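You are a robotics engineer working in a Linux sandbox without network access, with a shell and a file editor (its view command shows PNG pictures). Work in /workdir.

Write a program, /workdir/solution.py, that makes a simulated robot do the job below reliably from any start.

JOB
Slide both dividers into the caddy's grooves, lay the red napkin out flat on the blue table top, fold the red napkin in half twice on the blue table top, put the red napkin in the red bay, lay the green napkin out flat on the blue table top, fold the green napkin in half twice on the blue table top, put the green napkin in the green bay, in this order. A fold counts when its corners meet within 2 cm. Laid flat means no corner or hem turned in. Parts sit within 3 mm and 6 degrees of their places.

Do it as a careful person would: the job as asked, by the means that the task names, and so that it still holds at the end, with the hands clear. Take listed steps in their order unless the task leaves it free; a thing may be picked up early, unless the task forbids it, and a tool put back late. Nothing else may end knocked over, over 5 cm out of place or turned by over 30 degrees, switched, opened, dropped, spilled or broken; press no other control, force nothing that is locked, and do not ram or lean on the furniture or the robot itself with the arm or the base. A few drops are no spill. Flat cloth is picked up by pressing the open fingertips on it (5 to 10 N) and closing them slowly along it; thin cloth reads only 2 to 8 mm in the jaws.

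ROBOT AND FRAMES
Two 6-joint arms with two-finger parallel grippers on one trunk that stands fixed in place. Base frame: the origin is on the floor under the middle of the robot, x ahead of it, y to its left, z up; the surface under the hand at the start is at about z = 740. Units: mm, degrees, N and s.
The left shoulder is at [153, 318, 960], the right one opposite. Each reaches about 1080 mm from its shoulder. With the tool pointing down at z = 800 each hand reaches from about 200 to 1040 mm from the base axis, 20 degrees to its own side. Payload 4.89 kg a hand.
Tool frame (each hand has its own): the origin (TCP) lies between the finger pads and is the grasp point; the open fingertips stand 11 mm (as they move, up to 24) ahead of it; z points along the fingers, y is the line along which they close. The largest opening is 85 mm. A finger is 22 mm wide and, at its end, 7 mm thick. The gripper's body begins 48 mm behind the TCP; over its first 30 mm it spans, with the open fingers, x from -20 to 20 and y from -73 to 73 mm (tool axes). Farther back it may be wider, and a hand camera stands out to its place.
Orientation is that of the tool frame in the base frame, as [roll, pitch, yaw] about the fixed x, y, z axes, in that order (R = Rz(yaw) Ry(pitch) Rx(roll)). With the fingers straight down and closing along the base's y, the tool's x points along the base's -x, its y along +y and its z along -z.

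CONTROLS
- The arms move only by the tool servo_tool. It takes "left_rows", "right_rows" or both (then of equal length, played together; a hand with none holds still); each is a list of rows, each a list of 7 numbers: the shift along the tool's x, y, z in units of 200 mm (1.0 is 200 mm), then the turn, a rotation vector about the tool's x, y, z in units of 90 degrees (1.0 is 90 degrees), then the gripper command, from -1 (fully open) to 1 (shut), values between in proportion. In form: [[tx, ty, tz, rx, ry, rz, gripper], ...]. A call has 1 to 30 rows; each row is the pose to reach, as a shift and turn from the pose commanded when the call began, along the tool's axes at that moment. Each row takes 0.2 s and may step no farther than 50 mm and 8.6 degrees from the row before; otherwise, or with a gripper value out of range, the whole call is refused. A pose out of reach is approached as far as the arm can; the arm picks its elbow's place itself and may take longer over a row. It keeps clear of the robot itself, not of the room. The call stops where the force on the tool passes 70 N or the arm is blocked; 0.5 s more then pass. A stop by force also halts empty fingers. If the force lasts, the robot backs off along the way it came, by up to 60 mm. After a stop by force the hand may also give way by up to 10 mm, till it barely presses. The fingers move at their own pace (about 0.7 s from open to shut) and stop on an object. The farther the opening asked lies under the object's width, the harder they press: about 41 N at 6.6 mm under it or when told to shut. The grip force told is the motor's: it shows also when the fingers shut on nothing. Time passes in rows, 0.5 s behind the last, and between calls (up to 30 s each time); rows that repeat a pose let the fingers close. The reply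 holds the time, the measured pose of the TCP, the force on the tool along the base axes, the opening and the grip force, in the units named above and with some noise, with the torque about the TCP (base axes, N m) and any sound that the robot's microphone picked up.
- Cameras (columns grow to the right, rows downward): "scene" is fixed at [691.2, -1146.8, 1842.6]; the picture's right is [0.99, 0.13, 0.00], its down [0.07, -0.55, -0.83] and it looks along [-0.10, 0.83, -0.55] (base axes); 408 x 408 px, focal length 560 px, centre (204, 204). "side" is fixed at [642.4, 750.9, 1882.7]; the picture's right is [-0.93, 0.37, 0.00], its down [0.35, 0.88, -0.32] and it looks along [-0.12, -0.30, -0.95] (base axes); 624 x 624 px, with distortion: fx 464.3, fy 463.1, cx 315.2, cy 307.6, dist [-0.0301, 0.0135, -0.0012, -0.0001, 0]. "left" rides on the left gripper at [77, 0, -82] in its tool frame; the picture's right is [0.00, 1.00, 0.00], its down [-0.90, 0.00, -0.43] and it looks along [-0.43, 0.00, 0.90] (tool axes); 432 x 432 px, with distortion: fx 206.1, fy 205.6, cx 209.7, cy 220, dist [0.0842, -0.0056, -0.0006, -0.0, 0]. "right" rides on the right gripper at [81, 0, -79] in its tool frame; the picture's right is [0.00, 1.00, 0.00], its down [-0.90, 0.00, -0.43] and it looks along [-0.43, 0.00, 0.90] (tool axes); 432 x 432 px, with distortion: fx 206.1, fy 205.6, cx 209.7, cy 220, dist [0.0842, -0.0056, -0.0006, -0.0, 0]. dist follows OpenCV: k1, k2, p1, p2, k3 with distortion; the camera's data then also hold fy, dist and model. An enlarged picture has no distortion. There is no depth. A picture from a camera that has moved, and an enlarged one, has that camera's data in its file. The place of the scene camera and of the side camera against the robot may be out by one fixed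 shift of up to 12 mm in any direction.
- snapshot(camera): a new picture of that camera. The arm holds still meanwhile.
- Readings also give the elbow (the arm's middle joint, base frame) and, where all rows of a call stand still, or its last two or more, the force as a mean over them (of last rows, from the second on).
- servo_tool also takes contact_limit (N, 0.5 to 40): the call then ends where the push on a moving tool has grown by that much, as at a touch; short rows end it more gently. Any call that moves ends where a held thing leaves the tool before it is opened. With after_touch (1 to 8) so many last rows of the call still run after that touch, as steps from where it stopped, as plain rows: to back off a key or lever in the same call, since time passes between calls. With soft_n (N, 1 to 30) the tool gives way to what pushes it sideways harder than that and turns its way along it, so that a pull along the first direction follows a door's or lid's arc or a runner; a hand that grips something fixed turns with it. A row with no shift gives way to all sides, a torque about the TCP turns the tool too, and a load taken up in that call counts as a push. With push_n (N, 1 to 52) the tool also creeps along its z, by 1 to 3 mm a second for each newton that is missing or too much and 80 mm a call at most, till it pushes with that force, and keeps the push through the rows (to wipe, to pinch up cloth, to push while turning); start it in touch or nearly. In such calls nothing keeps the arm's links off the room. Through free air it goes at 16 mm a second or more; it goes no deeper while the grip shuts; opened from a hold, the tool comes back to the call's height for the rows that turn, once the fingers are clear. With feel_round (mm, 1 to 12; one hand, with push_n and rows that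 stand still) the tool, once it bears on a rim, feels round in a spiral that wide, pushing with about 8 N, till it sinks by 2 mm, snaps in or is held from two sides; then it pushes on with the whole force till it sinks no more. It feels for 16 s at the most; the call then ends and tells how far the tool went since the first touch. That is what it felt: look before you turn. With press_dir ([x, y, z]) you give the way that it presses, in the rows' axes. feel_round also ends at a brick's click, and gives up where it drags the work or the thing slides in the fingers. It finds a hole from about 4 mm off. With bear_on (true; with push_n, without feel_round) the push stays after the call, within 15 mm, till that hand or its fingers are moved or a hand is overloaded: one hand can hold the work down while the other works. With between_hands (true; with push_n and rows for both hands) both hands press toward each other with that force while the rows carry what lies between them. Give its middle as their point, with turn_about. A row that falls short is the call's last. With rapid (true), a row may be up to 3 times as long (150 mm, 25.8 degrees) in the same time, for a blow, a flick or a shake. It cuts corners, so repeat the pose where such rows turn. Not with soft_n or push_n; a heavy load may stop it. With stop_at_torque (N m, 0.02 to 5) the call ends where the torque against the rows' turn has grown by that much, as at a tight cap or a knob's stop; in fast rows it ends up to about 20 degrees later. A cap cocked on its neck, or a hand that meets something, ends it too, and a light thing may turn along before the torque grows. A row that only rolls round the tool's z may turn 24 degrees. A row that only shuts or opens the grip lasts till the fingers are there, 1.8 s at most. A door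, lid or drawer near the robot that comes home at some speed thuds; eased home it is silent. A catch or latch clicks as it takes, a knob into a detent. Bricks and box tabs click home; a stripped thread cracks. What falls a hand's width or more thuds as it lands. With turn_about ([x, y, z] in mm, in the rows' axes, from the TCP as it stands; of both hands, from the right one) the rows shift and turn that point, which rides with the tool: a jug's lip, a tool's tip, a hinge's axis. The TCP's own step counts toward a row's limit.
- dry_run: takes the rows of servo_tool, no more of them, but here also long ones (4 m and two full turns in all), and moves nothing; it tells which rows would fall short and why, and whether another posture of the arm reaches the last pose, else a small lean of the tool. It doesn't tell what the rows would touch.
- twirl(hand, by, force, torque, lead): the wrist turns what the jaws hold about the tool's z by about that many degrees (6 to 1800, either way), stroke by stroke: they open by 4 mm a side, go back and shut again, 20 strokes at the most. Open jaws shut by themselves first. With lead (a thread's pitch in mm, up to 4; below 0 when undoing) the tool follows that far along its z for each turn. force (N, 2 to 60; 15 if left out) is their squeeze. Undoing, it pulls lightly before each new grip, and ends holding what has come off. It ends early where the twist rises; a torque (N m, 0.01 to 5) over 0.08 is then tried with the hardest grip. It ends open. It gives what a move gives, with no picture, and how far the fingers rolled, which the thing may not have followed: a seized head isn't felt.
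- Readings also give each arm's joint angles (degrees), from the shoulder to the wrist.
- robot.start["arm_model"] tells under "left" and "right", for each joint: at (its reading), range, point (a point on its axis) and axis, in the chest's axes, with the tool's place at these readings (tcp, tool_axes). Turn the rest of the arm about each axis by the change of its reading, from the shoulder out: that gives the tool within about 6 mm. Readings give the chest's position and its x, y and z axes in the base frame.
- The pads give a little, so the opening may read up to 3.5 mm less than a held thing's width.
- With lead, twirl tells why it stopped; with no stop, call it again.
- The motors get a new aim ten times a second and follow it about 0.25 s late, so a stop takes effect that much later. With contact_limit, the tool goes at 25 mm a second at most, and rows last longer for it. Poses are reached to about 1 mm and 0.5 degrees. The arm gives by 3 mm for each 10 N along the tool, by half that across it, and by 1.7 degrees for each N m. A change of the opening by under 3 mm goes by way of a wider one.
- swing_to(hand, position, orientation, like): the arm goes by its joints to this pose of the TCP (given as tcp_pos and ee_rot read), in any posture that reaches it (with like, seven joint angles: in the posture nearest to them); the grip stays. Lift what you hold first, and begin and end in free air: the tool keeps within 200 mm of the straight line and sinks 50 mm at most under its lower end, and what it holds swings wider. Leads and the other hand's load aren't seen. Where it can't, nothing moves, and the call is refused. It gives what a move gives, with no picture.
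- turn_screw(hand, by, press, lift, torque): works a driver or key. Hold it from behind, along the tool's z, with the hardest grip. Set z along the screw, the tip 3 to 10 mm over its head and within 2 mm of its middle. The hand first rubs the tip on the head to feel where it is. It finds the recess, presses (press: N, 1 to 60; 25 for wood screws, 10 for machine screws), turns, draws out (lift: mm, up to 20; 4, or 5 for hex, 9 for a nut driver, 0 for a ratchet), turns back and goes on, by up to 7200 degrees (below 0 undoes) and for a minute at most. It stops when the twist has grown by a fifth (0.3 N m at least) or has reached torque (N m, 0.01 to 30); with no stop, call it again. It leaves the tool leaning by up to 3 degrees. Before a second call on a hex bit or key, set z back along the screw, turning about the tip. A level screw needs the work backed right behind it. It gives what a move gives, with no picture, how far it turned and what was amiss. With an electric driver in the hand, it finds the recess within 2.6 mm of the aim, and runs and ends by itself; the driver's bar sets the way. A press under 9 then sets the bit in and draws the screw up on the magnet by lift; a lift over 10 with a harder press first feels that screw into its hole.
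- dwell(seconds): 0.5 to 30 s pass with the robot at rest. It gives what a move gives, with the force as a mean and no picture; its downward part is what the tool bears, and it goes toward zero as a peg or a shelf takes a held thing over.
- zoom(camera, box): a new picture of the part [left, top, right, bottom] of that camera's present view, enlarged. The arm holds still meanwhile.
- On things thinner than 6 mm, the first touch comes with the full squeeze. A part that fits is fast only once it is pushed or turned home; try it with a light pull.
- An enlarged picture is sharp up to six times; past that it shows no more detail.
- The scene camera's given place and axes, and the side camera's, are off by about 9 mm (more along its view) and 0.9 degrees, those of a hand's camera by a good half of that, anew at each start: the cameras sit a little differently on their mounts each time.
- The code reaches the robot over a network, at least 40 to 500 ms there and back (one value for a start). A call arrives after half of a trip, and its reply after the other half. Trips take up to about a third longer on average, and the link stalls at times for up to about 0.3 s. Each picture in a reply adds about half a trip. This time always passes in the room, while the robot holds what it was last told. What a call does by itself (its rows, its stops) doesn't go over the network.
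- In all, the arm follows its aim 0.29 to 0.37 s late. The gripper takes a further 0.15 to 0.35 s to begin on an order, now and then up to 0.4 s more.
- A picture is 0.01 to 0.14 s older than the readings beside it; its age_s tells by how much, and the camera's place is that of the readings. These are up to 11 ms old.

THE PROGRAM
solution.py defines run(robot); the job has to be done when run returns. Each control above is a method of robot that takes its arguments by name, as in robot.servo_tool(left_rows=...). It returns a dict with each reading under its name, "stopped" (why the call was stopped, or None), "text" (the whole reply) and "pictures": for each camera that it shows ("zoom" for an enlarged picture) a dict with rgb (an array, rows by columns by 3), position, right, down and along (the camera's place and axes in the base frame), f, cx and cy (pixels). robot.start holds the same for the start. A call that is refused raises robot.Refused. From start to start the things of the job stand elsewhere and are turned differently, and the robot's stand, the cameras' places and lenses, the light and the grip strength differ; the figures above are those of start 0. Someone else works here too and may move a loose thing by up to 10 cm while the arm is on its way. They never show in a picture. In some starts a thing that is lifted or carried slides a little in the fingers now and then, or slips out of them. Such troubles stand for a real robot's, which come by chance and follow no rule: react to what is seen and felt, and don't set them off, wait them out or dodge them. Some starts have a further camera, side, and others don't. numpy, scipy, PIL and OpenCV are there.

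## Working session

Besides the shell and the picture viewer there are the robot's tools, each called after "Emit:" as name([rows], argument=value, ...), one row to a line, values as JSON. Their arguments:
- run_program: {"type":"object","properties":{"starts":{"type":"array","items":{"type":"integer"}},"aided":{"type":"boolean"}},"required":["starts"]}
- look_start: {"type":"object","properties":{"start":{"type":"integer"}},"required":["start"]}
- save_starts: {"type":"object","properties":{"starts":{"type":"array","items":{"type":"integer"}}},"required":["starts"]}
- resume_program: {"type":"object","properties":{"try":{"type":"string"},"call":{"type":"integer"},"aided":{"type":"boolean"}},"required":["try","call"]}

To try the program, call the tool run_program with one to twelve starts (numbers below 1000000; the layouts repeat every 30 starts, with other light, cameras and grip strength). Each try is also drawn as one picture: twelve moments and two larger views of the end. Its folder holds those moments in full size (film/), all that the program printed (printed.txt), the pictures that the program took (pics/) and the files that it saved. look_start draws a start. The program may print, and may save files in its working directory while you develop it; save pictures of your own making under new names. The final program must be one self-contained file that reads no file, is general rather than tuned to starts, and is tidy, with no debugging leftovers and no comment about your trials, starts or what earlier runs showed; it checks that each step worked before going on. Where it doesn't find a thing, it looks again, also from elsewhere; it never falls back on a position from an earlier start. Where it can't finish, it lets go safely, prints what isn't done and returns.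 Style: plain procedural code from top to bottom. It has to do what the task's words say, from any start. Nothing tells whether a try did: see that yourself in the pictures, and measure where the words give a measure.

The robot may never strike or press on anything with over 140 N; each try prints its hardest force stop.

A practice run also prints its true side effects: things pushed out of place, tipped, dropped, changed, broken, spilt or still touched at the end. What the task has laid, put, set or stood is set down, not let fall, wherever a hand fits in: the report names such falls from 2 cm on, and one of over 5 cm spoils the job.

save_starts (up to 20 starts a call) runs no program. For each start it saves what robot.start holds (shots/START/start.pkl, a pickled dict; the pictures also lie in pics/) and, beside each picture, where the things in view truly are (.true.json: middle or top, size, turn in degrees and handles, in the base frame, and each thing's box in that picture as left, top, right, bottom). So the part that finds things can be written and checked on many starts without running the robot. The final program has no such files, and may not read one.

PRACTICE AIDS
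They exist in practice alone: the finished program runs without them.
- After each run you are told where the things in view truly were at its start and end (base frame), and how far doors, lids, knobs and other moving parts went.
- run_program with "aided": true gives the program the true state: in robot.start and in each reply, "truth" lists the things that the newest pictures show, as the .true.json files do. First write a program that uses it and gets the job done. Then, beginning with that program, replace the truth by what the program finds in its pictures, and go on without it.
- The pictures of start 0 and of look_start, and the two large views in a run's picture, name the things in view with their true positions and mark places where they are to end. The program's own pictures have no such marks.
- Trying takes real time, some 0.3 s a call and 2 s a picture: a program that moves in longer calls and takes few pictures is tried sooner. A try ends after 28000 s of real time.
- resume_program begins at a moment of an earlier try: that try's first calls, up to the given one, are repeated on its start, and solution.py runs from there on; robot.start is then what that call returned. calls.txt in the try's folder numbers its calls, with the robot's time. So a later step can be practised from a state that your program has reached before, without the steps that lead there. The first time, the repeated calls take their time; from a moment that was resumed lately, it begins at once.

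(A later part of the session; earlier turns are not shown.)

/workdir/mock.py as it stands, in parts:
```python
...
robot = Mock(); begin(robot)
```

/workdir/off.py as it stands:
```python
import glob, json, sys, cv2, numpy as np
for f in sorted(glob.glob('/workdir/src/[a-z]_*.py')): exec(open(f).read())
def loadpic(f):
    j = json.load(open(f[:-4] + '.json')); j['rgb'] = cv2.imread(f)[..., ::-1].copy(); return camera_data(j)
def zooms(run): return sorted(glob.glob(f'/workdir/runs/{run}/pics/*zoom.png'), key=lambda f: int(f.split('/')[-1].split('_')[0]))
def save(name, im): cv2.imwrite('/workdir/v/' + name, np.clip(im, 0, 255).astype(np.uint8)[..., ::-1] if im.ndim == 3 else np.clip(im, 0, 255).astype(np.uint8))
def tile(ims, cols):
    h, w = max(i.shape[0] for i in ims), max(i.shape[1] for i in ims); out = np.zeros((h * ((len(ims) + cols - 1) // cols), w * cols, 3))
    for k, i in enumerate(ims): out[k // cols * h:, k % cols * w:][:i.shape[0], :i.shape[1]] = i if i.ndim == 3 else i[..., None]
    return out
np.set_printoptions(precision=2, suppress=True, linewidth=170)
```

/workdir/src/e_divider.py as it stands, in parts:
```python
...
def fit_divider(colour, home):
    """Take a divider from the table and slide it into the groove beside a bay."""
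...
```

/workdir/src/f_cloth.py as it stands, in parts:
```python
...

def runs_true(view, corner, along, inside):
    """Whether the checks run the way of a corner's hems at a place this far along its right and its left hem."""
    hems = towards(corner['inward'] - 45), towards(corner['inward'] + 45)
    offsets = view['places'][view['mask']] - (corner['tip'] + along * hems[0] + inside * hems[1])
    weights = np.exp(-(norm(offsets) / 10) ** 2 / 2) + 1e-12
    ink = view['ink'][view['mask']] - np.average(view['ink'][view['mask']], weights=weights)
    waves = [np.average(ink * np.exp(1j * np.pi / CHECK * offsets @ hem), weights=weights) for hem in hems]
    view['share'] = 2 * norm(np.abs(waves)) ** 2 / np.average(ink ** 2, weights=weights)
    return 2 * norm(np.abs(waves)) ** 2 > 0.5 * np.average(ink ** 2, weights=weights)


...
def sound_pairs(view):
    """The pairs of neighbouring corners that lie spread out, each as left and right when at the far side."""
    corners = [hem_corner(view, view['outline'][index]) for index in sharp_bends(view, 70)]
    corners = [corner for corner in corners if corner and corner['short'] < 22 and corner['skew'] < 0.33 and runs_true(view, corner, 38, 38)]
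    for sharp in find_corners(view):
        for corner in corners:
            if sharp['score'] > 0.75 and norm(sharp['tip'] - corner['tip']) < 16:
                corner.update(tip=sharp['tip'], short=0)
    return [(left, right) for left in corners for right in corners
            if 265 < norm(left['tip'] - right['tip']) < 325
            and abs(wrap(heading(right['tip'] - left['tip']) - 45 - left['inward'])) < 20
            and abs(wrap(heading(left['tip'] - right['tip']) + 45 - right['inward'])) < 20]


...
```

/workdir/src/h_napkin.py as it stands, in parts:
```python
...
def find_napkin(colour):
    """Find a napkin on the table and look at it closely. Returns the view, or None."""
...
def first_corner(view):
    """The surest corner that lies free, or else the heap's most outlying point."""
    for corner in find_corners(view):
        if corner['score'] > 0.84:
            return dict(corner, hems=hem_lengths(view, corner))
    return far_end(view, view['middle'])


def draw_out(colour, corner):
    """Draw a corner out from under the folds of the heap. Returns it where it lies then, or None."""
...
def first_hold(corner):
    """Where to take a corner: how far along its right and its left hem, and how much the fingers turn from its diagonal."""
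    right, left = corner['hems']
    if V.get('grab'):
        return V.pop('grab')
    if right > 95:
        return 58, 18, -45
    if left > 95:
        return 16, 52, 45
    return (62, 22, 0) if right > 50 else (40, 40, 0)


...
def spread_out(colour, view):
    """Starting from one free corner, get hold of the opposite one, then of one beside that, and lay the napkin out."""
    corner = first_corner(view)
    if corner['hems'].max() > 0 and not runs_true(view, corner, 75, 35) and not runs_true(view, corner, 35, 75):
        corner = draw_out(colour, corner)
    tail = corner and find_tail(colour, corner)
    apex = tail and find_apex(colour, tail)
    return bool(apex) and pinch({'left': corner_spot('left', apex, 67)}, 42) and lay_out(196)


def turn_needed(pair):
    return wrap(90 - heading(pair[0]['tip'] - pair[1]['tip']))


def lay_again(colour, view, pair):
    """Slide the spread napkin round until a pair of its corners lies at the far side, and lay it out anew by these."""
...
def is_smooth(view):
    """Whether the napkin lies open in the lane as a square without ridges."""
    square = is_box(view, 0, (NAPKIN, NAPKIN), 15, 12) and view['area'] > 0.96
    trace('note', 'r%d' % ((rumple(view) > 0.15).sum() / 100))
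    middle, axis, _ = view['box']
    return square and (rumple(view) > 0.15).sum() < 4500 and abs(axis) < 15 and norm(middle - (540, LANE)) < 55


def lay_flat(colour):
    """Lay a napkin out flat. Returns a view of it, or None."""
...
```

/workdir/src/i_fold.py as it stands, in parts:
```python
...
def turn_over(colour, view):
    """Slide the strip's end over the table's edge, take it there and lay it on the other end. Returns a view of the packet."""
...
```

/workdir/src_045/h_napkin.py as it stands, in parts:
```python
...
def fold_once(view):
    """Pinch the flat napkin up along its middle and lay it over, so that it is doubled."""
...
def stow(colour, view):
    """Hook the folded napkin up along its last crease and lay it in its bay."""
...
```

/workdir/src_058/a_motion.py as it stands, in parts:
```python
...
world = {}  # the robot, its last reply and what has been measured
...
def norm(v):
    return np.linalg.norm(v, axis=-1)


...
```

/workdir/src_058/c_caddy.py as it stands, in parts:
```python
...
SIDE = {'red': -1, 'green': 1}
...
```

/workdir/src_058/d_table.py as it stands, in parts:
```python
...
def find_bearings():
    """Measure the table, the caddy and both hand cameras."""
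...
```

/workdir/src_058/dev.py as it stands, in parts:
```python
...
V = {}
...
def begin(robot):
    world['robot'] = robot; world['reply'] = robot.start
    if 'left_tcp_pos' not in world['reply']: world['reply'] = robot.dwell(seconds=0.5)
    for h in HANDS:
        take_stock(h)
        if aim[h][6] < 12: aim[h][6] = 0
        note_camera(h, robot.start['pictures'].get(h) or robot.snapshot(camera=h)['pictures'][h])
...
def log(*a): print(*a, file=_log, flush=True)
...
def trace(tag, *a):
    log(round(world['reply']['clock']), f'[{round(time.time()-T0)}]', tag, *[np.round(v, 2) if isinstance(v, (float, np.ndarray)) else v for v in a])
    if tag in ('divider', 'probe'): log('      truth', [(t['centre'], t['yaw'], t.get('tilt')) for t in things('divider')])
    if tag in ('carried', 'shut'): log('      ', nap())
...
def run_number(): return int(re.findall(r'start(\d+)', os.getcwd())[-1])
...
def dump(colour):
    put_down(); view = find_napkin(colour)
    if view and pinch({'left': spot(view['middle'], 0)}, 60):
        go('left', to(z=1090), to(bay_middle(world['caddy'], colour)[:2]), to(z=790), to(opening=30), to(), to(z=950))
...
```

```bash
cd /workdir; python3 - <<'E'
import re
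p='src/f_cloth.py'; s=open(p).read()
s=s.replace('''def runs_true(view, corner, along, inside):
    """Whether the checks run the way of a corner's hems at a place this far along its right and its left hem."""''','''def trueness(view, corner, along, inside):
    """To what share the checks run the way of a corner's hems at a place this far along its right and its left hem."""''')
s=s.replace('''    view['share'] = 2 * norm(np.abs(waves)) ** 2 / np.average(ink ** 2, weights=weights)
    return 2 * norm(np.abs(waves)) ** 2 > 0.5 * np.average(ink ** 2, weights=weights)''','''    return 2 * norm(np.abs(waves)) ** 2 / (np.average(ink ** 2, weights=weights) + 1e-9)''')
s=s.replace("runs_true(view, corner, 38, 38)]","trueness(view, corner, 38, 38) > 0.5]")
open(p,'w').write(s)
p='src/h_napkin.py'; s=open(p).read()
s=s.replace("if corner['hems'].max() > 0 and not runs_true(view, corner, 75, 35) and not runs_true(view, corner, 35, 75):","trace('note', 'hems%s t%.2f/%.2f' % (corner['hems'].round(), trueness(view, corner, 30, 60), trueness(view, corner, 60, 30)))\n    if corner['hems'].max() > 0 and max(trueness(view, corner, 30, 60), trueness(view, corner, 60, 30)) < 0.38:")
s=s.replace('''    if right > 95:
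        return 58, 18, -45
    if left > 95:
        return 16, 52, 45
''','''    if max(right, left) > 88:
        return (58, 18, -45) if right > left + 15 else (16, 52, 45)
''')
open(p,'w').write(s)
E
cat > e.py <<'E'
def run(robot):
    begin(robot); n = run_number(); V['cap'] = 1250
    ok = find_bearings(); trace('bearings', ok, world['caddy'], world['table'].tolist())
    try:
        home = []
        for c in SIDE:
            ok = fit_divider(c, home); trace('fitted', c, ok); home += [c] * ok
        for k, colour in enumerate(SIDE):
            V['colour'] = colour; V['tries'] = 6
            log('VARIANT', V)
            view = lay_flat(colour)
            view = view and fold_once(colour, view)
            view = view and turn_over(colour, view)
            if not (view and stow(colour, view)) and not k: dump(colour)
    except Timeout: print('cap')
E
./mk.sh; grep -n runs_true src/*.py
cat > /tmp/t.py <<'E'
exec(open('/workdir/mock.py').read())
print(find_bearings(), world['caddy'], world['table'], robot.t)
robot.bars=[]; robot.held=2
for colour,poly in (('red',(490,680,-11,130,170)),('green',(740,660,8,130,170))):
    V['colour']=colour; robot.polys=[poly+(colour,)]
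    view=find_napkin(colour); c=first_corner(view); print(c, first_hold(c)); print(draw_out(colour,c))
    _look=look
    def look(hand,colour,centre,size,yaw=0):
        if size!=320: robot.polys=[(500,330,0,130,130,colour)] if hand=='right' else [(405,345,45,250,250,colour)]
        return _look(hand,colour,centre,size,yaw)
    print(spread_out(colour,view), robot.t); look=_look
    for a in (3,30,-40):
        robot.polys=[(552,367,a,300,300,colour)]; view=find_napkin(colour); print(is_smooth(view), len(sound_pairs(view)))
        for pair in sound_pairs(view): print(round(turn_needed(pair)), lay_again(colour,view,pair), robot.t)
    robot.polys=[(552,367,3,300,300,colour)]; view=lay_flat(colour); print(bool(view))
    robot.polys=[(478,367,-2,150,300,colour)]; view=fold_once(colour,view); print(bool(view),robot.t)
    robot.polys=[(452,720,1,300,150,colour)]; print(bool(turn_over(colour,view)), robot.t)
E
timeout 550 python3 /tmp/t.py 2>&1 | tail -80
```

```text
True [589.   45.2 746.    0.1] [[331. -88.]
 [880. 848.]] 55.900000000000006
{'tip': array([409.5, 608.9]), 'inward': 33.962222105596894, 'score': 0.9182304997146288, 'hems': array([130.4, 170.4])} (16, 52, 45)
None
True 159.5
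True 4
177 True 218.1
87 True 258.7
-3 True 284.7
-93 True 326.69999999999993
False 4
150 False 393.0999999999998
60 False 444.2999999999996
-30 False 494.6999999999995
-120 False 548.4999999999995
False 4
-140 False 619.8999999999996
130 False 686.2999999999997
40 False 749.0999999999998
-50 False 812.0999999999999
True
True 876.1999999999998
False 926.7999999999996
{'tip': array([687.2, 566.8]), 'inward': 52.790496615194975, 'score': 0.9400358699477736, 'hems': array([130.3, 170.5])} (16, 52, 45)
None
True 1032.9999999999998
True 4
177 True 1091.6000000000001
87 True 1132.2000000000005
-3 True 1158.2000000000005
-93 True 1200.2000000000007
False 4
-120 False 1265.0000000000014
150 False 1320.400000000002
60 False 1371.6000000000026
-30 False 1422.0000000000032
False 4
130 False 1481.6000000000038
40 False 1533.0000000000045
-50 False 1584.6000000000054
-140 False 1640.0000000000061
True
True 1704.1000000000067
False 1754.7000000000069
```

```bash
cd /workdir; cat views.py; cat /tmp/sp2.py; cat /tmp/g.py; ls runs | tail -30
```

```text
"""views.py run tag [cols] [half]: top views of the saved VIEW moments with truth corners (cyan) and found ones (yellow)."""
exec(open('/workdir/off.py').read()); import pickle, re
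def load(f):
    d = pickle.load(open(f, 'rb')); world.update(d['world']); return d
def files(run, tag): return sorted(glob.glob(f'/workdir/runs/{run}_start*/*_{tag}.pkl'), key=lambda f: (int(re.findall(r'start(\d+)', f)[0]), f))
def draw(f, half=210, px=400):
    d = load(f); c = np.array(d['truth'][0], float) if d['truth'] else np.zeros((0, 3))
    mid = (d['box'][0] + d['box'][1]) / 2 if d['box'] else c[:, :2].mean(0); step = 2 * half / px
    v = cloth_view(d['picture'], d['colour'], mid - half, mid + half)
    if v and 'bay' not in f: mid = (v['outline'].min(0) + v['outline'].max(0)) / 2
    if 'bay' in f: mid = bay_middle(world['caddy'], d['colour'])[:2]
    im = np.ascontiguousarray(np.clip(top_view(d['picture'], mid - half, mid + half, 747 if 'bay' in f else 741, step)['rgb'], 0, 255).astype(np.uint8)[:px, :px])
    P = lambda p: tuple(int(k) for k in ((p[:2] - mid + half) / step)[::-1])
    for i, p in enumerate(c): cv2.circle(im, P(p), 3, (0, 255, 255), 1); cv2.putText(im, str(i), P(p + (-4, 4, 0)), 0, 0.45, (0, 0, 200), 1)
    for k in (find_corners(v) if v and 'bay' not in f else []): cv2.line(im, P(k['tip']), P(k['tip'] - 12 * towards(k['inward'])), (255, 255, 0), 1); cv2.putText(im, '%d' % (k['score'] * 100), P(k['tip'] - 22 * towards(k['inward']) + (4, -8)), 0, 0.4, (255, 255, 0), 1)
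    cv2.putText(im, re.findall(r'start(\d+)', f)[0] + ' ' + f.split('/')[-1][:-4] + (' %.2f' % v['area'] if v else ''), (3, 13), 0, 0.45, (255, 255, 255), 1)
    return im
if __name__ == '__main__':
    a = sys.argv; save('a.png', tile([draw(f, int(a[4]) if len(a) > 4 else 210, int(a[5]) if len(a) > 5 else 400) for t in a[2].split(',') for f in files(a[1], t)], int(a[3]) if len(a) > 3 else 4))
import sys; A=sys.argv[:]; sys.argv=['x']; __name__='m'; exec(open('/workdir/views.py').read())
ims=[]
for f in A[1:]:
    f='/workdir/runs/'+f+'.pkl'; d=load(f); v=cloth_view(d['picture'],d['colour'],*d['box'])
    print(f[14:], d['truth'][0])
    for i in sharp_bends(v,70):
        c=hem_corner(v,v['outline'][i]); print('   ',v['outline'][i].round(), c and (c['tip'].round(),round(c['inward']),round(c['short']),round(c['skew'],2),runs_true(v,c,38,38),round(v['share'],2)))
    im=np.ascontiguousarray(np.clip(v['rgb'],0,255).astype(np.uint8)); 
    for p in v['outline']: im[tuple(np.clip((p-v['origin']).astype(int),0,len(im)-1))]=(255,255,0)
    ims.append(im)
save('a.png',tile(ims,3))
import sys; A=sys.argv[:]; sys.argv=['x']; __name__='m'; exec(open('/workdir/views.py').read())
run,colour=A[1],A[2]; ims=[]
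for s in A[6:]:
    row=[]
    for t in A[3].split(','):
        fs=[f for f in sorted(glob.glob(f'/workdir/runs/{run}_start{s}/*_{t}.pkl')) if pickle.load(open(f,'rb'))['colour']==colour]
        row.append(draw(fs[0],230,int(A[5])) if fs else np.zeros((int(A[5]),int(A[5]),3),np.uint8))
    ims+=row
save('a.png',tile(ims,int(A[4])))
053_start56
054_start56
055_start56
056_start56
057_start56
058_start60
058_start61
058_start62
058_start63
058_start64
058_start65
058_start66
058_start67
058_start68
058_start69
058_start70
058_start71
059_start1
060_start72
060_start73
060_start74
060_start75
060_start76
060_start77
060_start78
060_start79
060_start80
060_start81
060_start82
060_start83
```

Emit:
run_program(starts=[84,85,86,87,88,89,90,91,92,93,94,95], aided=true)

```text
start 84: the program ran to its end; ended at 1014 s after 469 calls; force stops 2, the hardest at 70 N; side effects: none; picture: runs/061_start84/film.png
truly, at the start (base frame, mm): divider middle [608.0, 389.0, 766.0], turned -98.0 degrees; divider middle [673.0, 290.0, 766.0], turned -96.0 degrees; red napkin middle [475.0, 701.0, 759.0], its own corners [[462.0, 781.0, 741.0], [390.0, 681.0, 764.0], [434.0, 593.0, 741.0], [567.0, 773.0, 741.0]], 31% lying open; blue table top top [608.0, 380.0, 740.0], turned -90.0 degrees; red bay top [463.0, 45.0, 746.0], turned -90.0 degrees; green napkin middle [695.0, 690.0, 757.0], its own corners [[692.0, 796.0, 759.0], [682.0, 703.0, 741.0], [690.0, 562.0, 741.0], [730.0, 737.0, 741.0]], 25% lying open; green bay top [715.0, 45.0, 746.0], turned -90.0 degrees; table caddy middle [589.0, 45.0, 762.0], turned -90.0 degrees
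truly, at the end (base frame, mm): divider middle [567.0, 44.0, 772.0], turned -90.0 degrees; divider middle [612.0, 44.0, 772.0], turned -90.0 degrees; red napkin middle [461.0, 54.0, 749.0], its own corners [[388.0, 121.0, 750.0], [386.0, 125.0, 747.0], [386.0, 125.0, 748.0], [388.0, 122.0, 749.0]], 26% lying open; blue table top top [608.0, 380.0, 740.0], turned -90.0 degrees; red bay top [463.0, 45.0, 746.0], turned -90.0 degrees; green napkin middle [398.0, 327.0, 746.0], its own corners [[372.0, 163.0, 752.0], [526.0, 331.0, 741.0], [392.0, 528.0, 747.0], [461.0, 253.0, 741.0]], 45% lying open; green bay top [715.0, 45.0, 746.0], turned -90.0 degrees
truly, parts that move: light switch rocker turns from -7 (shut) to 7 (open) degrees: 7 at the start, 7 to 7 on the way, 7 at the end

start 85: the program ran to its end; ended at 930 s after 459 calls; force stops 0; side effects: none; picture: runs/061_start85/film.png
truly, at the start (base frame, mm): divider middle [571.0, 373.0, 766.0], turned -123.0 degrees; divider middle [674.0, 314.0, 766.0], turned -100.0 degrees; red napkin middle [475.0, 701.0, 759.0], its own corners [[462.0, 781.0, 741.0], [390.0, 681.0, 764.0], [434.0, 593.0, 741.0], [567.0, 773.0, 741.0]], 31% lying open; blue table top top [608.0, 380.0, 740.0], turned -90.0 degrees; red bay top [463.0, 45.0, 746.0], turned -90.0 degrees; green napkin middle [695.0, 690.0, 757.0], its own corners [[692.0, 796.0, 759.0], [682.0, 703.0, 741.0], [690.0, 562.0, 741.0], [730.0, 737.0, 741.0]], 25% lying open; green bay top [715.0, 45.0, 746.0], turned -90.0 degrees; table caddy middle [589.0, 45.0, 762.0], turned -90.0 degrees
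truly, at the end (base frame, mm): divider middle [567.0, 45.0, 772.0], turned -90.0 degrees; divider middle [611.0, 44.0, 772.0], turned -90.0 degrees; red napkin middle [466.0, 40.0, 769.0], its own corners [[427.0, 90.0, 747.0], [490.0, 87.0, 747.0], [494.0, 111.0, 747.0], [379.0, 76.0, 753.0]], 20% lying open; blue table top top [608.0, 380.0, 740.0], turned -90.0 degrees; red bay top [463.0, 45.0, 746.0], turned -90.0 degrees; green napkin middle [710.0, 56.0, 749.0], its own corners [[642.0, 126.0, 759.0], [648.0, 123.0, 763.0], [644.0, 123.0, 765.0], [646.0, 120.0, 746.0]], 26% lying open; green bay top [715.0, 45.0, 746.0], turned -90.0 degrees; table caddy middle [589.0, 45.0, 762.0], turned -90.0 degrees; light switch rocker middle [884.0, -200.0, 1143.0], turned to 7.0 degrees (shut -7.0, open 7.0)
truly, parts that move: light switch rocker turns from -7 (shut) to 7 (open) degrees: 7 at the start, 7 to 7 on the way, 7 at the end

start 86: the program ran to its end; ended at 1252 s after 496 calls; force stops 0; side effects: napkin green is still touched; picture: runs/061_start86/film.png
truly, at the start (base frame, mm): divider middle [558.0, 348.0, 766.0], turned -94.0 degrees; divider middle [668.0, 269.0, 766.0], turned -70.0 degrees; red napkin middle [475.0, 701.0, 759.0], its own corners [[462.0, 781.0, 741.0], [390.0, 681.0, 764.0], [434.0, 593.0, 741.0], [567.0, 773.0, 741.0]], 31% lying open; blue table top top [608.0, 380.0, 740.0], turned -90.0 degrees; red bay top [463.0, 45.0, 746.0], turned -90.0 degrees; green napkin middle [695.0, 690.0, 757.0], its own corners [[692.0, 796.0, 759.0], [682.0, 703.0, 741.0], [690.0, 562.0, 741.0], [730.0, 737.0, 741.0]], 25% lying open; green bay top [715.0, 45.0, 746.0], turned -90.0 degrees; table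 caddy middle [589.0, 45.0, 762.0], turned -90.0 degrees
truly, at the end (base frame, mm): divider middle [567.0, 44.0, 772.0], turned -90.0 degrees; divider middle [612.0, 45.0, 772.0], turned -90.0 degrees; red napkin middle [455.0, 54.0, 749.0], its own corners [[387.0, 120.0, 763.0], [389.0, 118.0, 746.0], [383.0, 124.0, 755.0], [389.0, 122.0, 762.0]], 26% lying open; blue table top top [608.0, 380.0, 740.0], turned -90.0 degrees; red bay top [463.0, 45.0, 746.0], turned -90.0 degrees; green napkin middle [417.0, 324.0, 748.0], its own corners [[404.0, 180.0, 741.0], [537.0, 303.0, 740.0], [379.0, 525.0, 755.0], [448.0, 296.0, 741.0]], 43% lying open; green bay top [715.0, 45.0, 746.0], turned -90.0 degrees; table caddy middle [589.0, 45.0, 762.0], turned -90.0 degrees
truly, parts that move: light switch rocker turns from -7 (shut) to 7 (open) degrees: 7 at the start, 7 to 7 on the way, 7 at the end
cap

start 87: the program ran to its end; ended at 992 s after 392 calls; force stops 5, the hardest at 124 N; side effects: none; picture: runs/061_start87/film.png
truly, at the start (base frame, mm): divider middle [606.0, 308.0, 766.0], turned -84.0 degrees; divider middle [553.0, 380.0, 766.0], turned -99.0 degrees; red napkin middle [475.0, 701.0, 759.0], its own corners [[462.0, 781.0, 741.0], [390.0, 681.0, 764.0], [434.0, 593.0, 741.0], [567.0, 773.0, 741.0]], 31% lying open; blue table top top [608.0, 380.0, 740.0], turned -90.0 degrees; red bay top [463.0, 45.0, 746.0], turned -90.0 degrees; green napkin middle [695.0, 690.0, 757.0], its own corners [[692.0, 796.0, 759.0], [682.0, 703.0, 741.0], [690.0, 562.0, 741.0], [730.0, 737.0, 741.0]], 25% lying open; green bay top [715.0, 45.0, 746.0], turned -90.0 degrees; table caddy middle [589.0, 45.0, 762.0], turned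 -90.0 degrees
truly, at the end (base frame, mm): divider middle [611.0, 45.0, 772.0], turned -90.0 degrees; divider middle [565.0, 45.0, 772.0], turned -90.0 degrees; red napkin middle [460.0, 47.0, 771.0], its own corners [[452.0, 96.0, 747.0], [496.0, 48.0, 747.0], [481.0, 83.0, 751.0], [384.0, 107.0, 747.0]], 22% lying open; blue table top top [608.0, 380.0, 740.0], turned -90.0 degrees; red bay top [462.0, 45.0, 746.0], turned -90.0 degrees; green napkin middle [710.0, 47.0, 750.0], its own corners [[639.0, 124.0, 759.0], [641.0, 109.0, 756.0], [641.0, 110.0, 757.0], [644.0, 114.0, 746.0]], 27% lying open; green bay top [714.0, 45.0, 746.0], turned -90.0 degrees; table caddy middle [588.0, 45.0, 762.0], turned -90.0 degrees

start 88: the program ran to its end; ended at 1083 s after 438 calls; force stops 1, the hardest at 70 N; side effects: none; picture: runs/061_start88/film.png
truly, at the start (base frame, mm): divider middle [558.0, 330.0, 766.0], turned -117.0 degrees; divider middle [686.0, 358.0, 766.0], turned -115.0 degrees; red napkin middle [475.0, 701.0, 759.0], its own corners [[462.0, 781.0, 741.0], [390.0, 681.0, 764.0], [434.0, 593.0, 741.0], [567.0, 773.0, 741.0]], 31% lying open; blue table top top [608.0, 380.0, 740.0], turned -90.0 degrees; red bay top [463.0, 45.0, 746.0], turned -90.0 degrees; green napkin middle [695.0, 690.0, 757.0], its own corners [[692.0, 796.0, 759.0], [682.0, 703.0, 741.0], [690.0, 562.0, 741.0], [730.0, 737.0, 741.0]], 25% lying open; green bay top [715.0, 45.0, 746.0], turned -90.0 degrees; table caddy middle [589.0, 45.0, 762.0], turned -90.0 degrees
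truly, at the end (base frame, mm): divider middle [567.0, 44.0, 772.0], turned -90.0 degrees; divider middle [612.0, 45.0, 772.0], turned -90.0 degrees; red napkin middle [460.0, 49.0, 751.0], its own corners [[394.0, 113.0, 749.0], [394.0, 124.0, 747.0], [398.0, 123.0, 748.0], [394.0, 115.0, 748.0]], 25% lying open; blue table top top [608.0, 380.0, 740.0], turned -90.0 degrees; red bay top [463.0, 45.0, 746.0], turned -90.0 degrees; green napkin middle [709.0, 52.0, 750.0], its own corners [[637.0, 124.0, 748.0], [635.0, 120.0, 748.0], [637.0, 126.0, 747.0], [639.0, 113.0, 752.0]], 26% lying open; green bay top [715.0, 45.0, 746.0], turned -90.0 degrees; table caddy middle [589.0, 45.0, 762.0], turned -90.0 degrees; light switch rocker middle [884.0, -200.0, 1143.0], turned to 7.0 degrees (shut -7.0, open 7.0)
truly, parts that move: light switch rocker turns from -7 (shut) to 7 (open) degrees: 7 at the start, 7 to 7 on the way, 7 at the end

start 89: the program ran to its end; ended at 1255 s after 566 calls; force stops 0; side effects: none; picture: runs/061_start89/film.png
truly, at the start (base frame, mm): divider middle [560.0, 312.0, 766.0], turned -109.0 degrees; divider middle [691.0, 285.0, 766.0], turned -95.0 degrees; red napkin middle [475.0, 701.0, 759.0], its own corners [[462.0, 781.0, 741.0], [390.0, 681.0, 764.0], [434.0, 593.0, 741.0], [567.0, 773.0, 741.0]], 31% lying open; blue table top top [608.0, 380.0, 740.0], turned -90.0 degrees; red bay top [463.0, 45.0, 746.0], turned -90.0 degrees; green napkin middle [695.0, 690.0, 757.0], its own corners [[692.0, 796.0, 759.0], [682.0, 703.0, 741.0], [690.0, 562.0, 741.0], [730.0, 737.0, 741.0]], 25% lying open; green bay top [715.0, 45.0, 746.0], turned -90.0 degrees; table caddy middle [589.0,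 45.0, 762.0], turned -90.0 degrees; light switch rocker middle [884.0, -200.0, 1143.0], turned to 7.0 degrees (shut -7.0, open 7.0)
truly, at the end (base frame, mm): divider middle [567.0, 44.0, 772.0], turned -90.0 degrees; divider middle [356.0, 415.0, 745.0], turned -85.0 degrees; red napkin middle [463.0, 23.0, 762.0], its own corners [[532.0, -85.0, 741.0], [386.0, 105.0, 747.0], [390.0, 125.0, 747.0], [397.0, 118.0, 767.0]], 31% lying open; blue table top top [608.0, 380.0, 740.0], turned -90.0 degrees; red bay top [463.0, 45.0, 746.0], turned -90.0 degrees; green napkin middle [384.0, 730.0, 743.0], its own corners [[292.0, 736.0, 725.0], [287.0, 736.0, 726.0], [288.0, 736.0, 740.0], [291.0, 732.0, 741.0]], 26% lying open; green bay top [715.0, 45.0, 746.0], turned -90.0 degrees; folded blue t-shirt middle [599.0, 1036.0, 771.0], turned -89.0 degrees; folded blue t-shirt middle [591.0, 1039.0, 750.0], turned -91.0 degrees
truly, parts that move: light switch rocker turns from -7 (shut) to 7 (open) degrees: 7 at the start, 7 to 7 on the way, 7 at the end
cap

start 90: the program ran to its end; ended at 1211 s after 541 calls; force stops 1, the hardest at 70 N; side effects: none; picture: runs/061_start90/film.png
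truly, at the start (base frame, mm): divider middle [576.0, 360.0, 766.0], turned -58.0 degrees; divider middle [692.0, 323.0, 766.0], turned -92.0 degrees; red napkin middle [475.0, 701.0, 759.0], its own corners [[462.0, 781.0, 741.0], [390.0, 681.0, 764.0], [434.0, 593.0, 741.0], [567.0, 773.0, 741.0]], 31% lying open; blue table top top [608.0, 380.0, 740.0], turned -90.0 degrees; red bay top [463.0, 45.0, 746.0], turned -90.0 degrees; green napkin middle [695.0, 690.0, 757.0], its own corners [[692.0, 796.0, 759.0], [682.0, 703.0, 741.0], [690.0, 562.0, 741.0], [730.0, 737.0, 741.0]], 25% lying open; green bay top [715.0, 45.0, 746.0], turned -90.0 degrees; table caddy middle [589.0, 45.0, 762.0], turned -90.0 degrees; light switch rocker middle [884.0, -200.0, 1143.0], turned to 7.0 degrees (shut -7.0, open 7.0)
truly, at the end (base frame, mm): divider middle [566.0, 44.0, 772.0], turned -90.0 degrees; divider middle [611.0, 44.0, 772.0], turned -90.0 degrees; red napkin middle [455.0, 49.0, 750.0], its own corners [[384.0, 112.0, 750.0], [378.0, 118.0, 747.0], [381.0, 117.0, 748.0], [382.0, 114.0, 749.0]], 27% lying open; blue table top top [608.0, 380.0, 740.0], turned -90.0 degrees; red bay top [462.0, 45.0, 746.0], turned -90.0 degrees; green napkin middle [582.0, 386.0, 746.0], its own corners [[611.0, 546.0, 749.0], [429.0, 356.0, 757.0], [644.0, 206.0, 751.0], [743.0, 417.0, 750.0]], 68% lying open; green bay top [714.0, 45.0, 746.0], turned -90.0 degrees; table caddy middle [588.0, 45.0, 762.0], turned -90.0 degrees
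truly, parts that move: light switch rocker turns from -7 (shut) to 7 (open) degrees: 7 at the start, 7 to 7 on the way, 7 at the end

start 91: the program ran to its end; ended at 1251 s after 587 calls; force stops 3, the hardest at 84 N; side effects: napkin green is still touched; picture: runs/061_start91/film.png
truly, at the start (base frame, mm): divider middle [560.0, 298.0, 766.0], turned -110.0 degrees; divider middle [648.0, 346.0, 766.0], turned -101.0 degrees; red napkin middle [475.0, 701.0, 759.0], its own corners [[462.0, 781.0, 741.0], [390.0, 681.0, 764.0], [434.0, 593.0, 741.0], [567.0, 773.0, 741.0]], 31% lying open; blue table top top [608.0, 380.0, 740.0], turned -90.0 degrees; red bay top [463.0, 45.0, 746.0], turned -90.0 degrees; green napkin middle [695.0, 690.0, 757.0], its own corners [[692.0, 796.0, 759.0], [682.0, 703.0, 741.0], [690.0, 562.0, 741.0], [730.0, 737.0, 741.0]], 25% lying open; green bay top [715.0, 45.0, 746.0], turned -90.0 degrees; table caddy middle [589.0, 45.0, 762.0], turned -90.0 degrees; light switch rocker middle [884.0, -200.0, 1143.0], turned to 7.0 degrees (shut -7.0, open 7.0)
truly, at the end (base frame, mm): divider middle [567.0, 45.0, 772.0], turned -90.0 degrees; divider middle [611.0, 44.0, 772.0], turned -90.0 degrees; red napkin middle [455.0, 48.0, 751.0], its own corners [[393.0, 127.0, 757.0], [394.0, 117.0, 759.0], [388.0, 124.0, 751.0], [394.0, 126.0, 752.0]], 26% lying open; blue table top top [608.0, 380.0, 740.0], turned -90.0 degrees; red bay top [463.0, 45.0, 746.0], turned -90.0 degrees; green napkin middle [426.0, 336.0, 754.0], its own corners [[594.0, 299.0, 742.0], [443.0, 459.0, 741.0], [441.0, 352.0, 745.0], [390.0, 195.0, 770.0]], 55% lying open; green bay top [715.0, 45.0, 746.0], turned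 -90.0 degrees; table caddy middle [589.0, 45.0, 762.0], turned -90.0 degrees
truly, parts that move: light switch rocker turns from -7 (shut) to 7 (open) degrees: 7 at the start, 7 to 7 on the way, 7 at the end
cap

start 92: the program ran to its end; ended at 1254 s after 522 calls; force stops 1, the hardest at 70 N; side effects: none; picture: runs/061_start92/film.png
truly, at the start (base frame, mm): divider middle [545.0, 345.0, 766.0], turned -118.0 degrees; divider middle [686.0, 344.0, 766.0], turned -81.0 degrees; red napkin middle [474.0, 701.0, 759.0], its own corners [[462.0, 781.0, 741.0], [390.0, 682.0, 764.0], [434.0, 594.0, 741.0], [567.0, 773.0, 741.0]], 31% lying open; blue table top top [608.0, 380.0, 740.0], turned -90.0 degrees; red bay top [463.0, 45.0, 746.0], turned -90.0 degrees; green napkin middle [695.0, 691.0, 757.0], its own corners [[692.0, 796.0, 759.0], [681.0, 703.0, 741.0], [689.0, 562.0, 741.0], [729.0, 737.0, 741.0]], 25% lying open; green bay top [715.0, 45.0, 746.0], turned -90.0 degrees; table caddy middle [589.0, 45.0, 762.0], turned -90.0 degrees
truly, at the end (base frame, mm): divider middle [611.0, 45.0, 772.0], turned -90.0 degrees; divider middle [567.0, 44.0, 772.0], turned -90.0 degrees; red napkin middle [469.0, 49.0, 771.0], its own corners [[498.0, 78.0, 746.0], [415.0, 104.0, 754.0], [450.0, 74.0, 749.0], [547.0, 27.0, 759.0]], 20% lying open; blue table top top [608.0, 380.0, 740.0], turned -90.0 degrees; red bay top [463.0, 45.0, 746.0], turned -90.0 degrees; green napkin middle [588.0, 354.0, 741.0], its own corners [[425.0, 220.0, 744.0], [704.0, 215.0, 742.0], [744.0, 488.0, 741.0], [455.0, 513.0, 749.0]], 97% lying open; green bay top [715.0, 45.0, 746.0], turned -90.0 degrees; table caddy middle [589.0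, 45.0, 762.0], turned -90.0 degrees
truly, parts that move: light switch rocker turns from -7 (shut) to 7 (open) degrees: 7 at the start, 7 to 7 on the way, 7 at the end
cap

start 93: the program ran to its end; ended at 1251 s after 564 calls; force stops 2, the hardest at 70 N; side effects: napkin green is still touched; picture: runs/061_start93/film.png
truly, at the start (base frame, mm): divider middle [570.0, 296.0, 766.0], turned -76.0 degrees; divider middle [693.0, 315.0, 766.0], turned -80.0 degrees; red napkin middle [475.0, 701.0, 759.0], its own corners [[462.0, 781.0, 741.0], [390.0, 681.0, 764.0], [434.0, 593.0, 741.0], [567.0, 773.0, 741.0]], 31% lying open; blue table top top [608.0, 380.0, 740.0], turned -90.0 degrees; red bay top [463.0, 45.0, 746.0], turned -90.0 degrees; green napkin middle [695.0, 690.0, 757.0], its own corners [[692.0, 796.0, 759.0], [682.0, 703.0, 741.0], [690.0, 562.0, 741.0], [730.0, 737.0, 741.0]], 25% lying open; green bay top [715.0, 45.0, 746.0], turned -90.0 degrees; table caddy middle [589.0, 45.0, 762.0], turned -90.0 degrees
truly, at the end (base frame, mm): divider middle [612.0, 45.0, 772.0], turned -90.0 degrees; divider middle [567.0, 45.0, 772.0], turned -90.0 degrees; red napkin middle [464.0, 40.0, 771.0], its own corners [[495.0, -8.0, 747.0], [502.0, 110.0, 747.0], [438.0, 57.0, 746.0], [413.0, 19.0, 757.0]], 20% lying open; blue table top top [608.0, 380.0, 740.0], turned -90.0 degrees; red bay top [463.0, 45.0, 746.0], turned -90.0 degrees; green napkin middle [408.0, 316.0, 752.0], its own corners [[416.0, 178.0, 741.0], [526.0, 339.0, 746.0], [422.0, 487.0, 741.0], [404.0, 236.0, 740.0]], 35% lying open; green bay top [715.0, 45.0, 746.0], turned -90.0 degrees; table caddy middle [589.0, 45.0, 762.0],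 turned -90.0 degrees
truly, parts that move: light switch rocker turns from -7 (shut) to 7 (open) degrees: 7 at the start, 7 to 7 on the way, 7 at the end
cap

start 94: the program ran to its end; ended at 1251 s after 624 calls; force stops 0; side effects: napkin green is still touched; picture: runs/061_start94/film.png
truly, at the start (base frame, mm): divider middle [560.0, 313.0, 766.0], turned -92.0 degrees; divider middle [656.0, 281.0, 766.0], turned -73.0 degrees; red napkin middle [474.0, 701.0, 759.0], its own corners [[462.0, 781.0, 741.0], [390.0, 682.0, 764.0], [434.0, 594.0, 741.0], [567.0, 773.0, 741.0]], 31% lying open; blue table top top [608.0, 380.0, 740.0], turned -90.0 degrees; red bay top [463.0, 45.0, 746.0], turned -90.0 degrees; green napkin middle [695.0, 691.0, 757.0], its own corners [[692.0, 796.0, 759.0], [681.0, 703.0, 741.0], [689.0, 562.0, 741.0], [729.0, 737.0, 741.0]], 25% lying open; green bay top [715.0, 45.0, 746.0], turned -90.0 degrees; table caddy middle [589.0, 45.0, 762.0], turned -90.0 degrees
truly, at the end (base frame, mm): divider middle [567.0, 44.0, 772.0], turned -90.0 degrees; divider middle [611.0, 42.0, 772.0], turned -90.0 degrees; red napkin middle [457.0, 38.0, 772.0], its own corners [[448.0, 58.0, 746.0], [400.0, 12.0, 749.0], [504.0, 0.0, 747.0], [526.0, 44.0, 747.0]], 18% lying open; blue table top top [608.0, 380.0, 740.0], turned -90.0 degrees; red bay top [463.0, 43.0, 746.0], turned -90.0 degrees; green napkin middle [382.0, 733.0, 743.0], its own corners [[286.0, 739.0, 727.0], [284.0, 734.0, 732.0], [286.0, 736.0, 734.0], [294.0, 734.0, 717.0]], 26% lying open; green bay top [715.0, 44.0, 746.0], turned -90.0 degrees; folded blue t-shirt middle [599.0, 1036.0, 771.0], turned -89.0 degrees; folded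 blue t-shirt middle [590.0, 1039.0, 750.0], turned -91.0 degrees
truly, parts that move: light switch rocker turns from -7 (shut) to 7 (open) degrees: 7 at the start, 7 to 7 on the way, 7 at the end
cap

start 95: the program ran to its end; ended at 1167 s after 452 calls; force stops 4, the hardest at 70 N; side effects: none; picture: runs/061_start95/film.png
truly, at the start (base frame, mm): divider middle [575.0, 300.0, 766.0], turned -101.0 degrees; divider middle [643.0, 330.0, 766.0], turned -97.0 degrees; red napkin middle [474.0, 701.0, 759.0], its own corners [[462.0, 781.0, 741.0], [390.0, 682.0, 764.0], [434.0, 594.0, 741.0], [567.0, 773.0, 741.0]], 31% lying open; blue table top top [608.0, 380.0, 740.0], turned -90.0 degrees; red bay top [463.0, 45.0, 746.0], turned -90.0 degrees; green napkin middle [695.0, 691.0, 757.0], its own corners [[692.0, 796.0, 759.0], [681.0, 703.0, 741.0], [689.0, 562.0, 741.0], [729.0, 737.0, 741.0]], 25% lying open; green bay top [715.0, 45.0, 746.0], turned -90.0 degrees; table caddy middle [589.0, 45.0, 762.0], turned -90.0 degrees
truly, at the end (base frame, mm): divider middle [566.0, 45.0, 772.0], turned -90.0 degrees; divider middle [610.0, 45.0, 772.0], turned -90.0 degrees; red napkin middle [456.0, 51.0, 750.0], its own corners [[394.0, 116.0, 751.0], [374.0, 120.0, 747.0], [376.0, 119.0, 748.0], [392.0, 120.0, 750.0]], 27% lying open; blue table top top [608.0, 380.0, 740.0], turned -90.0 degrees; red bay top [462.0, 45.0, 746.0], turned -90.0 degrees; green napkin middle [554.0, 352.0, 742.0], its own corners [[705.0, 201.0, 747.0], [701.0, 504.0, 741.0], [400.0, 504.0, 741.0], [418.0, 215.0, 750.0]], 98% lying open; green bay top [714.0, 45.0, 746.0], turned -90.0 degrees; table caddy middle [588.0, 45.0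, 762.0], turned -90.0 degrees
```

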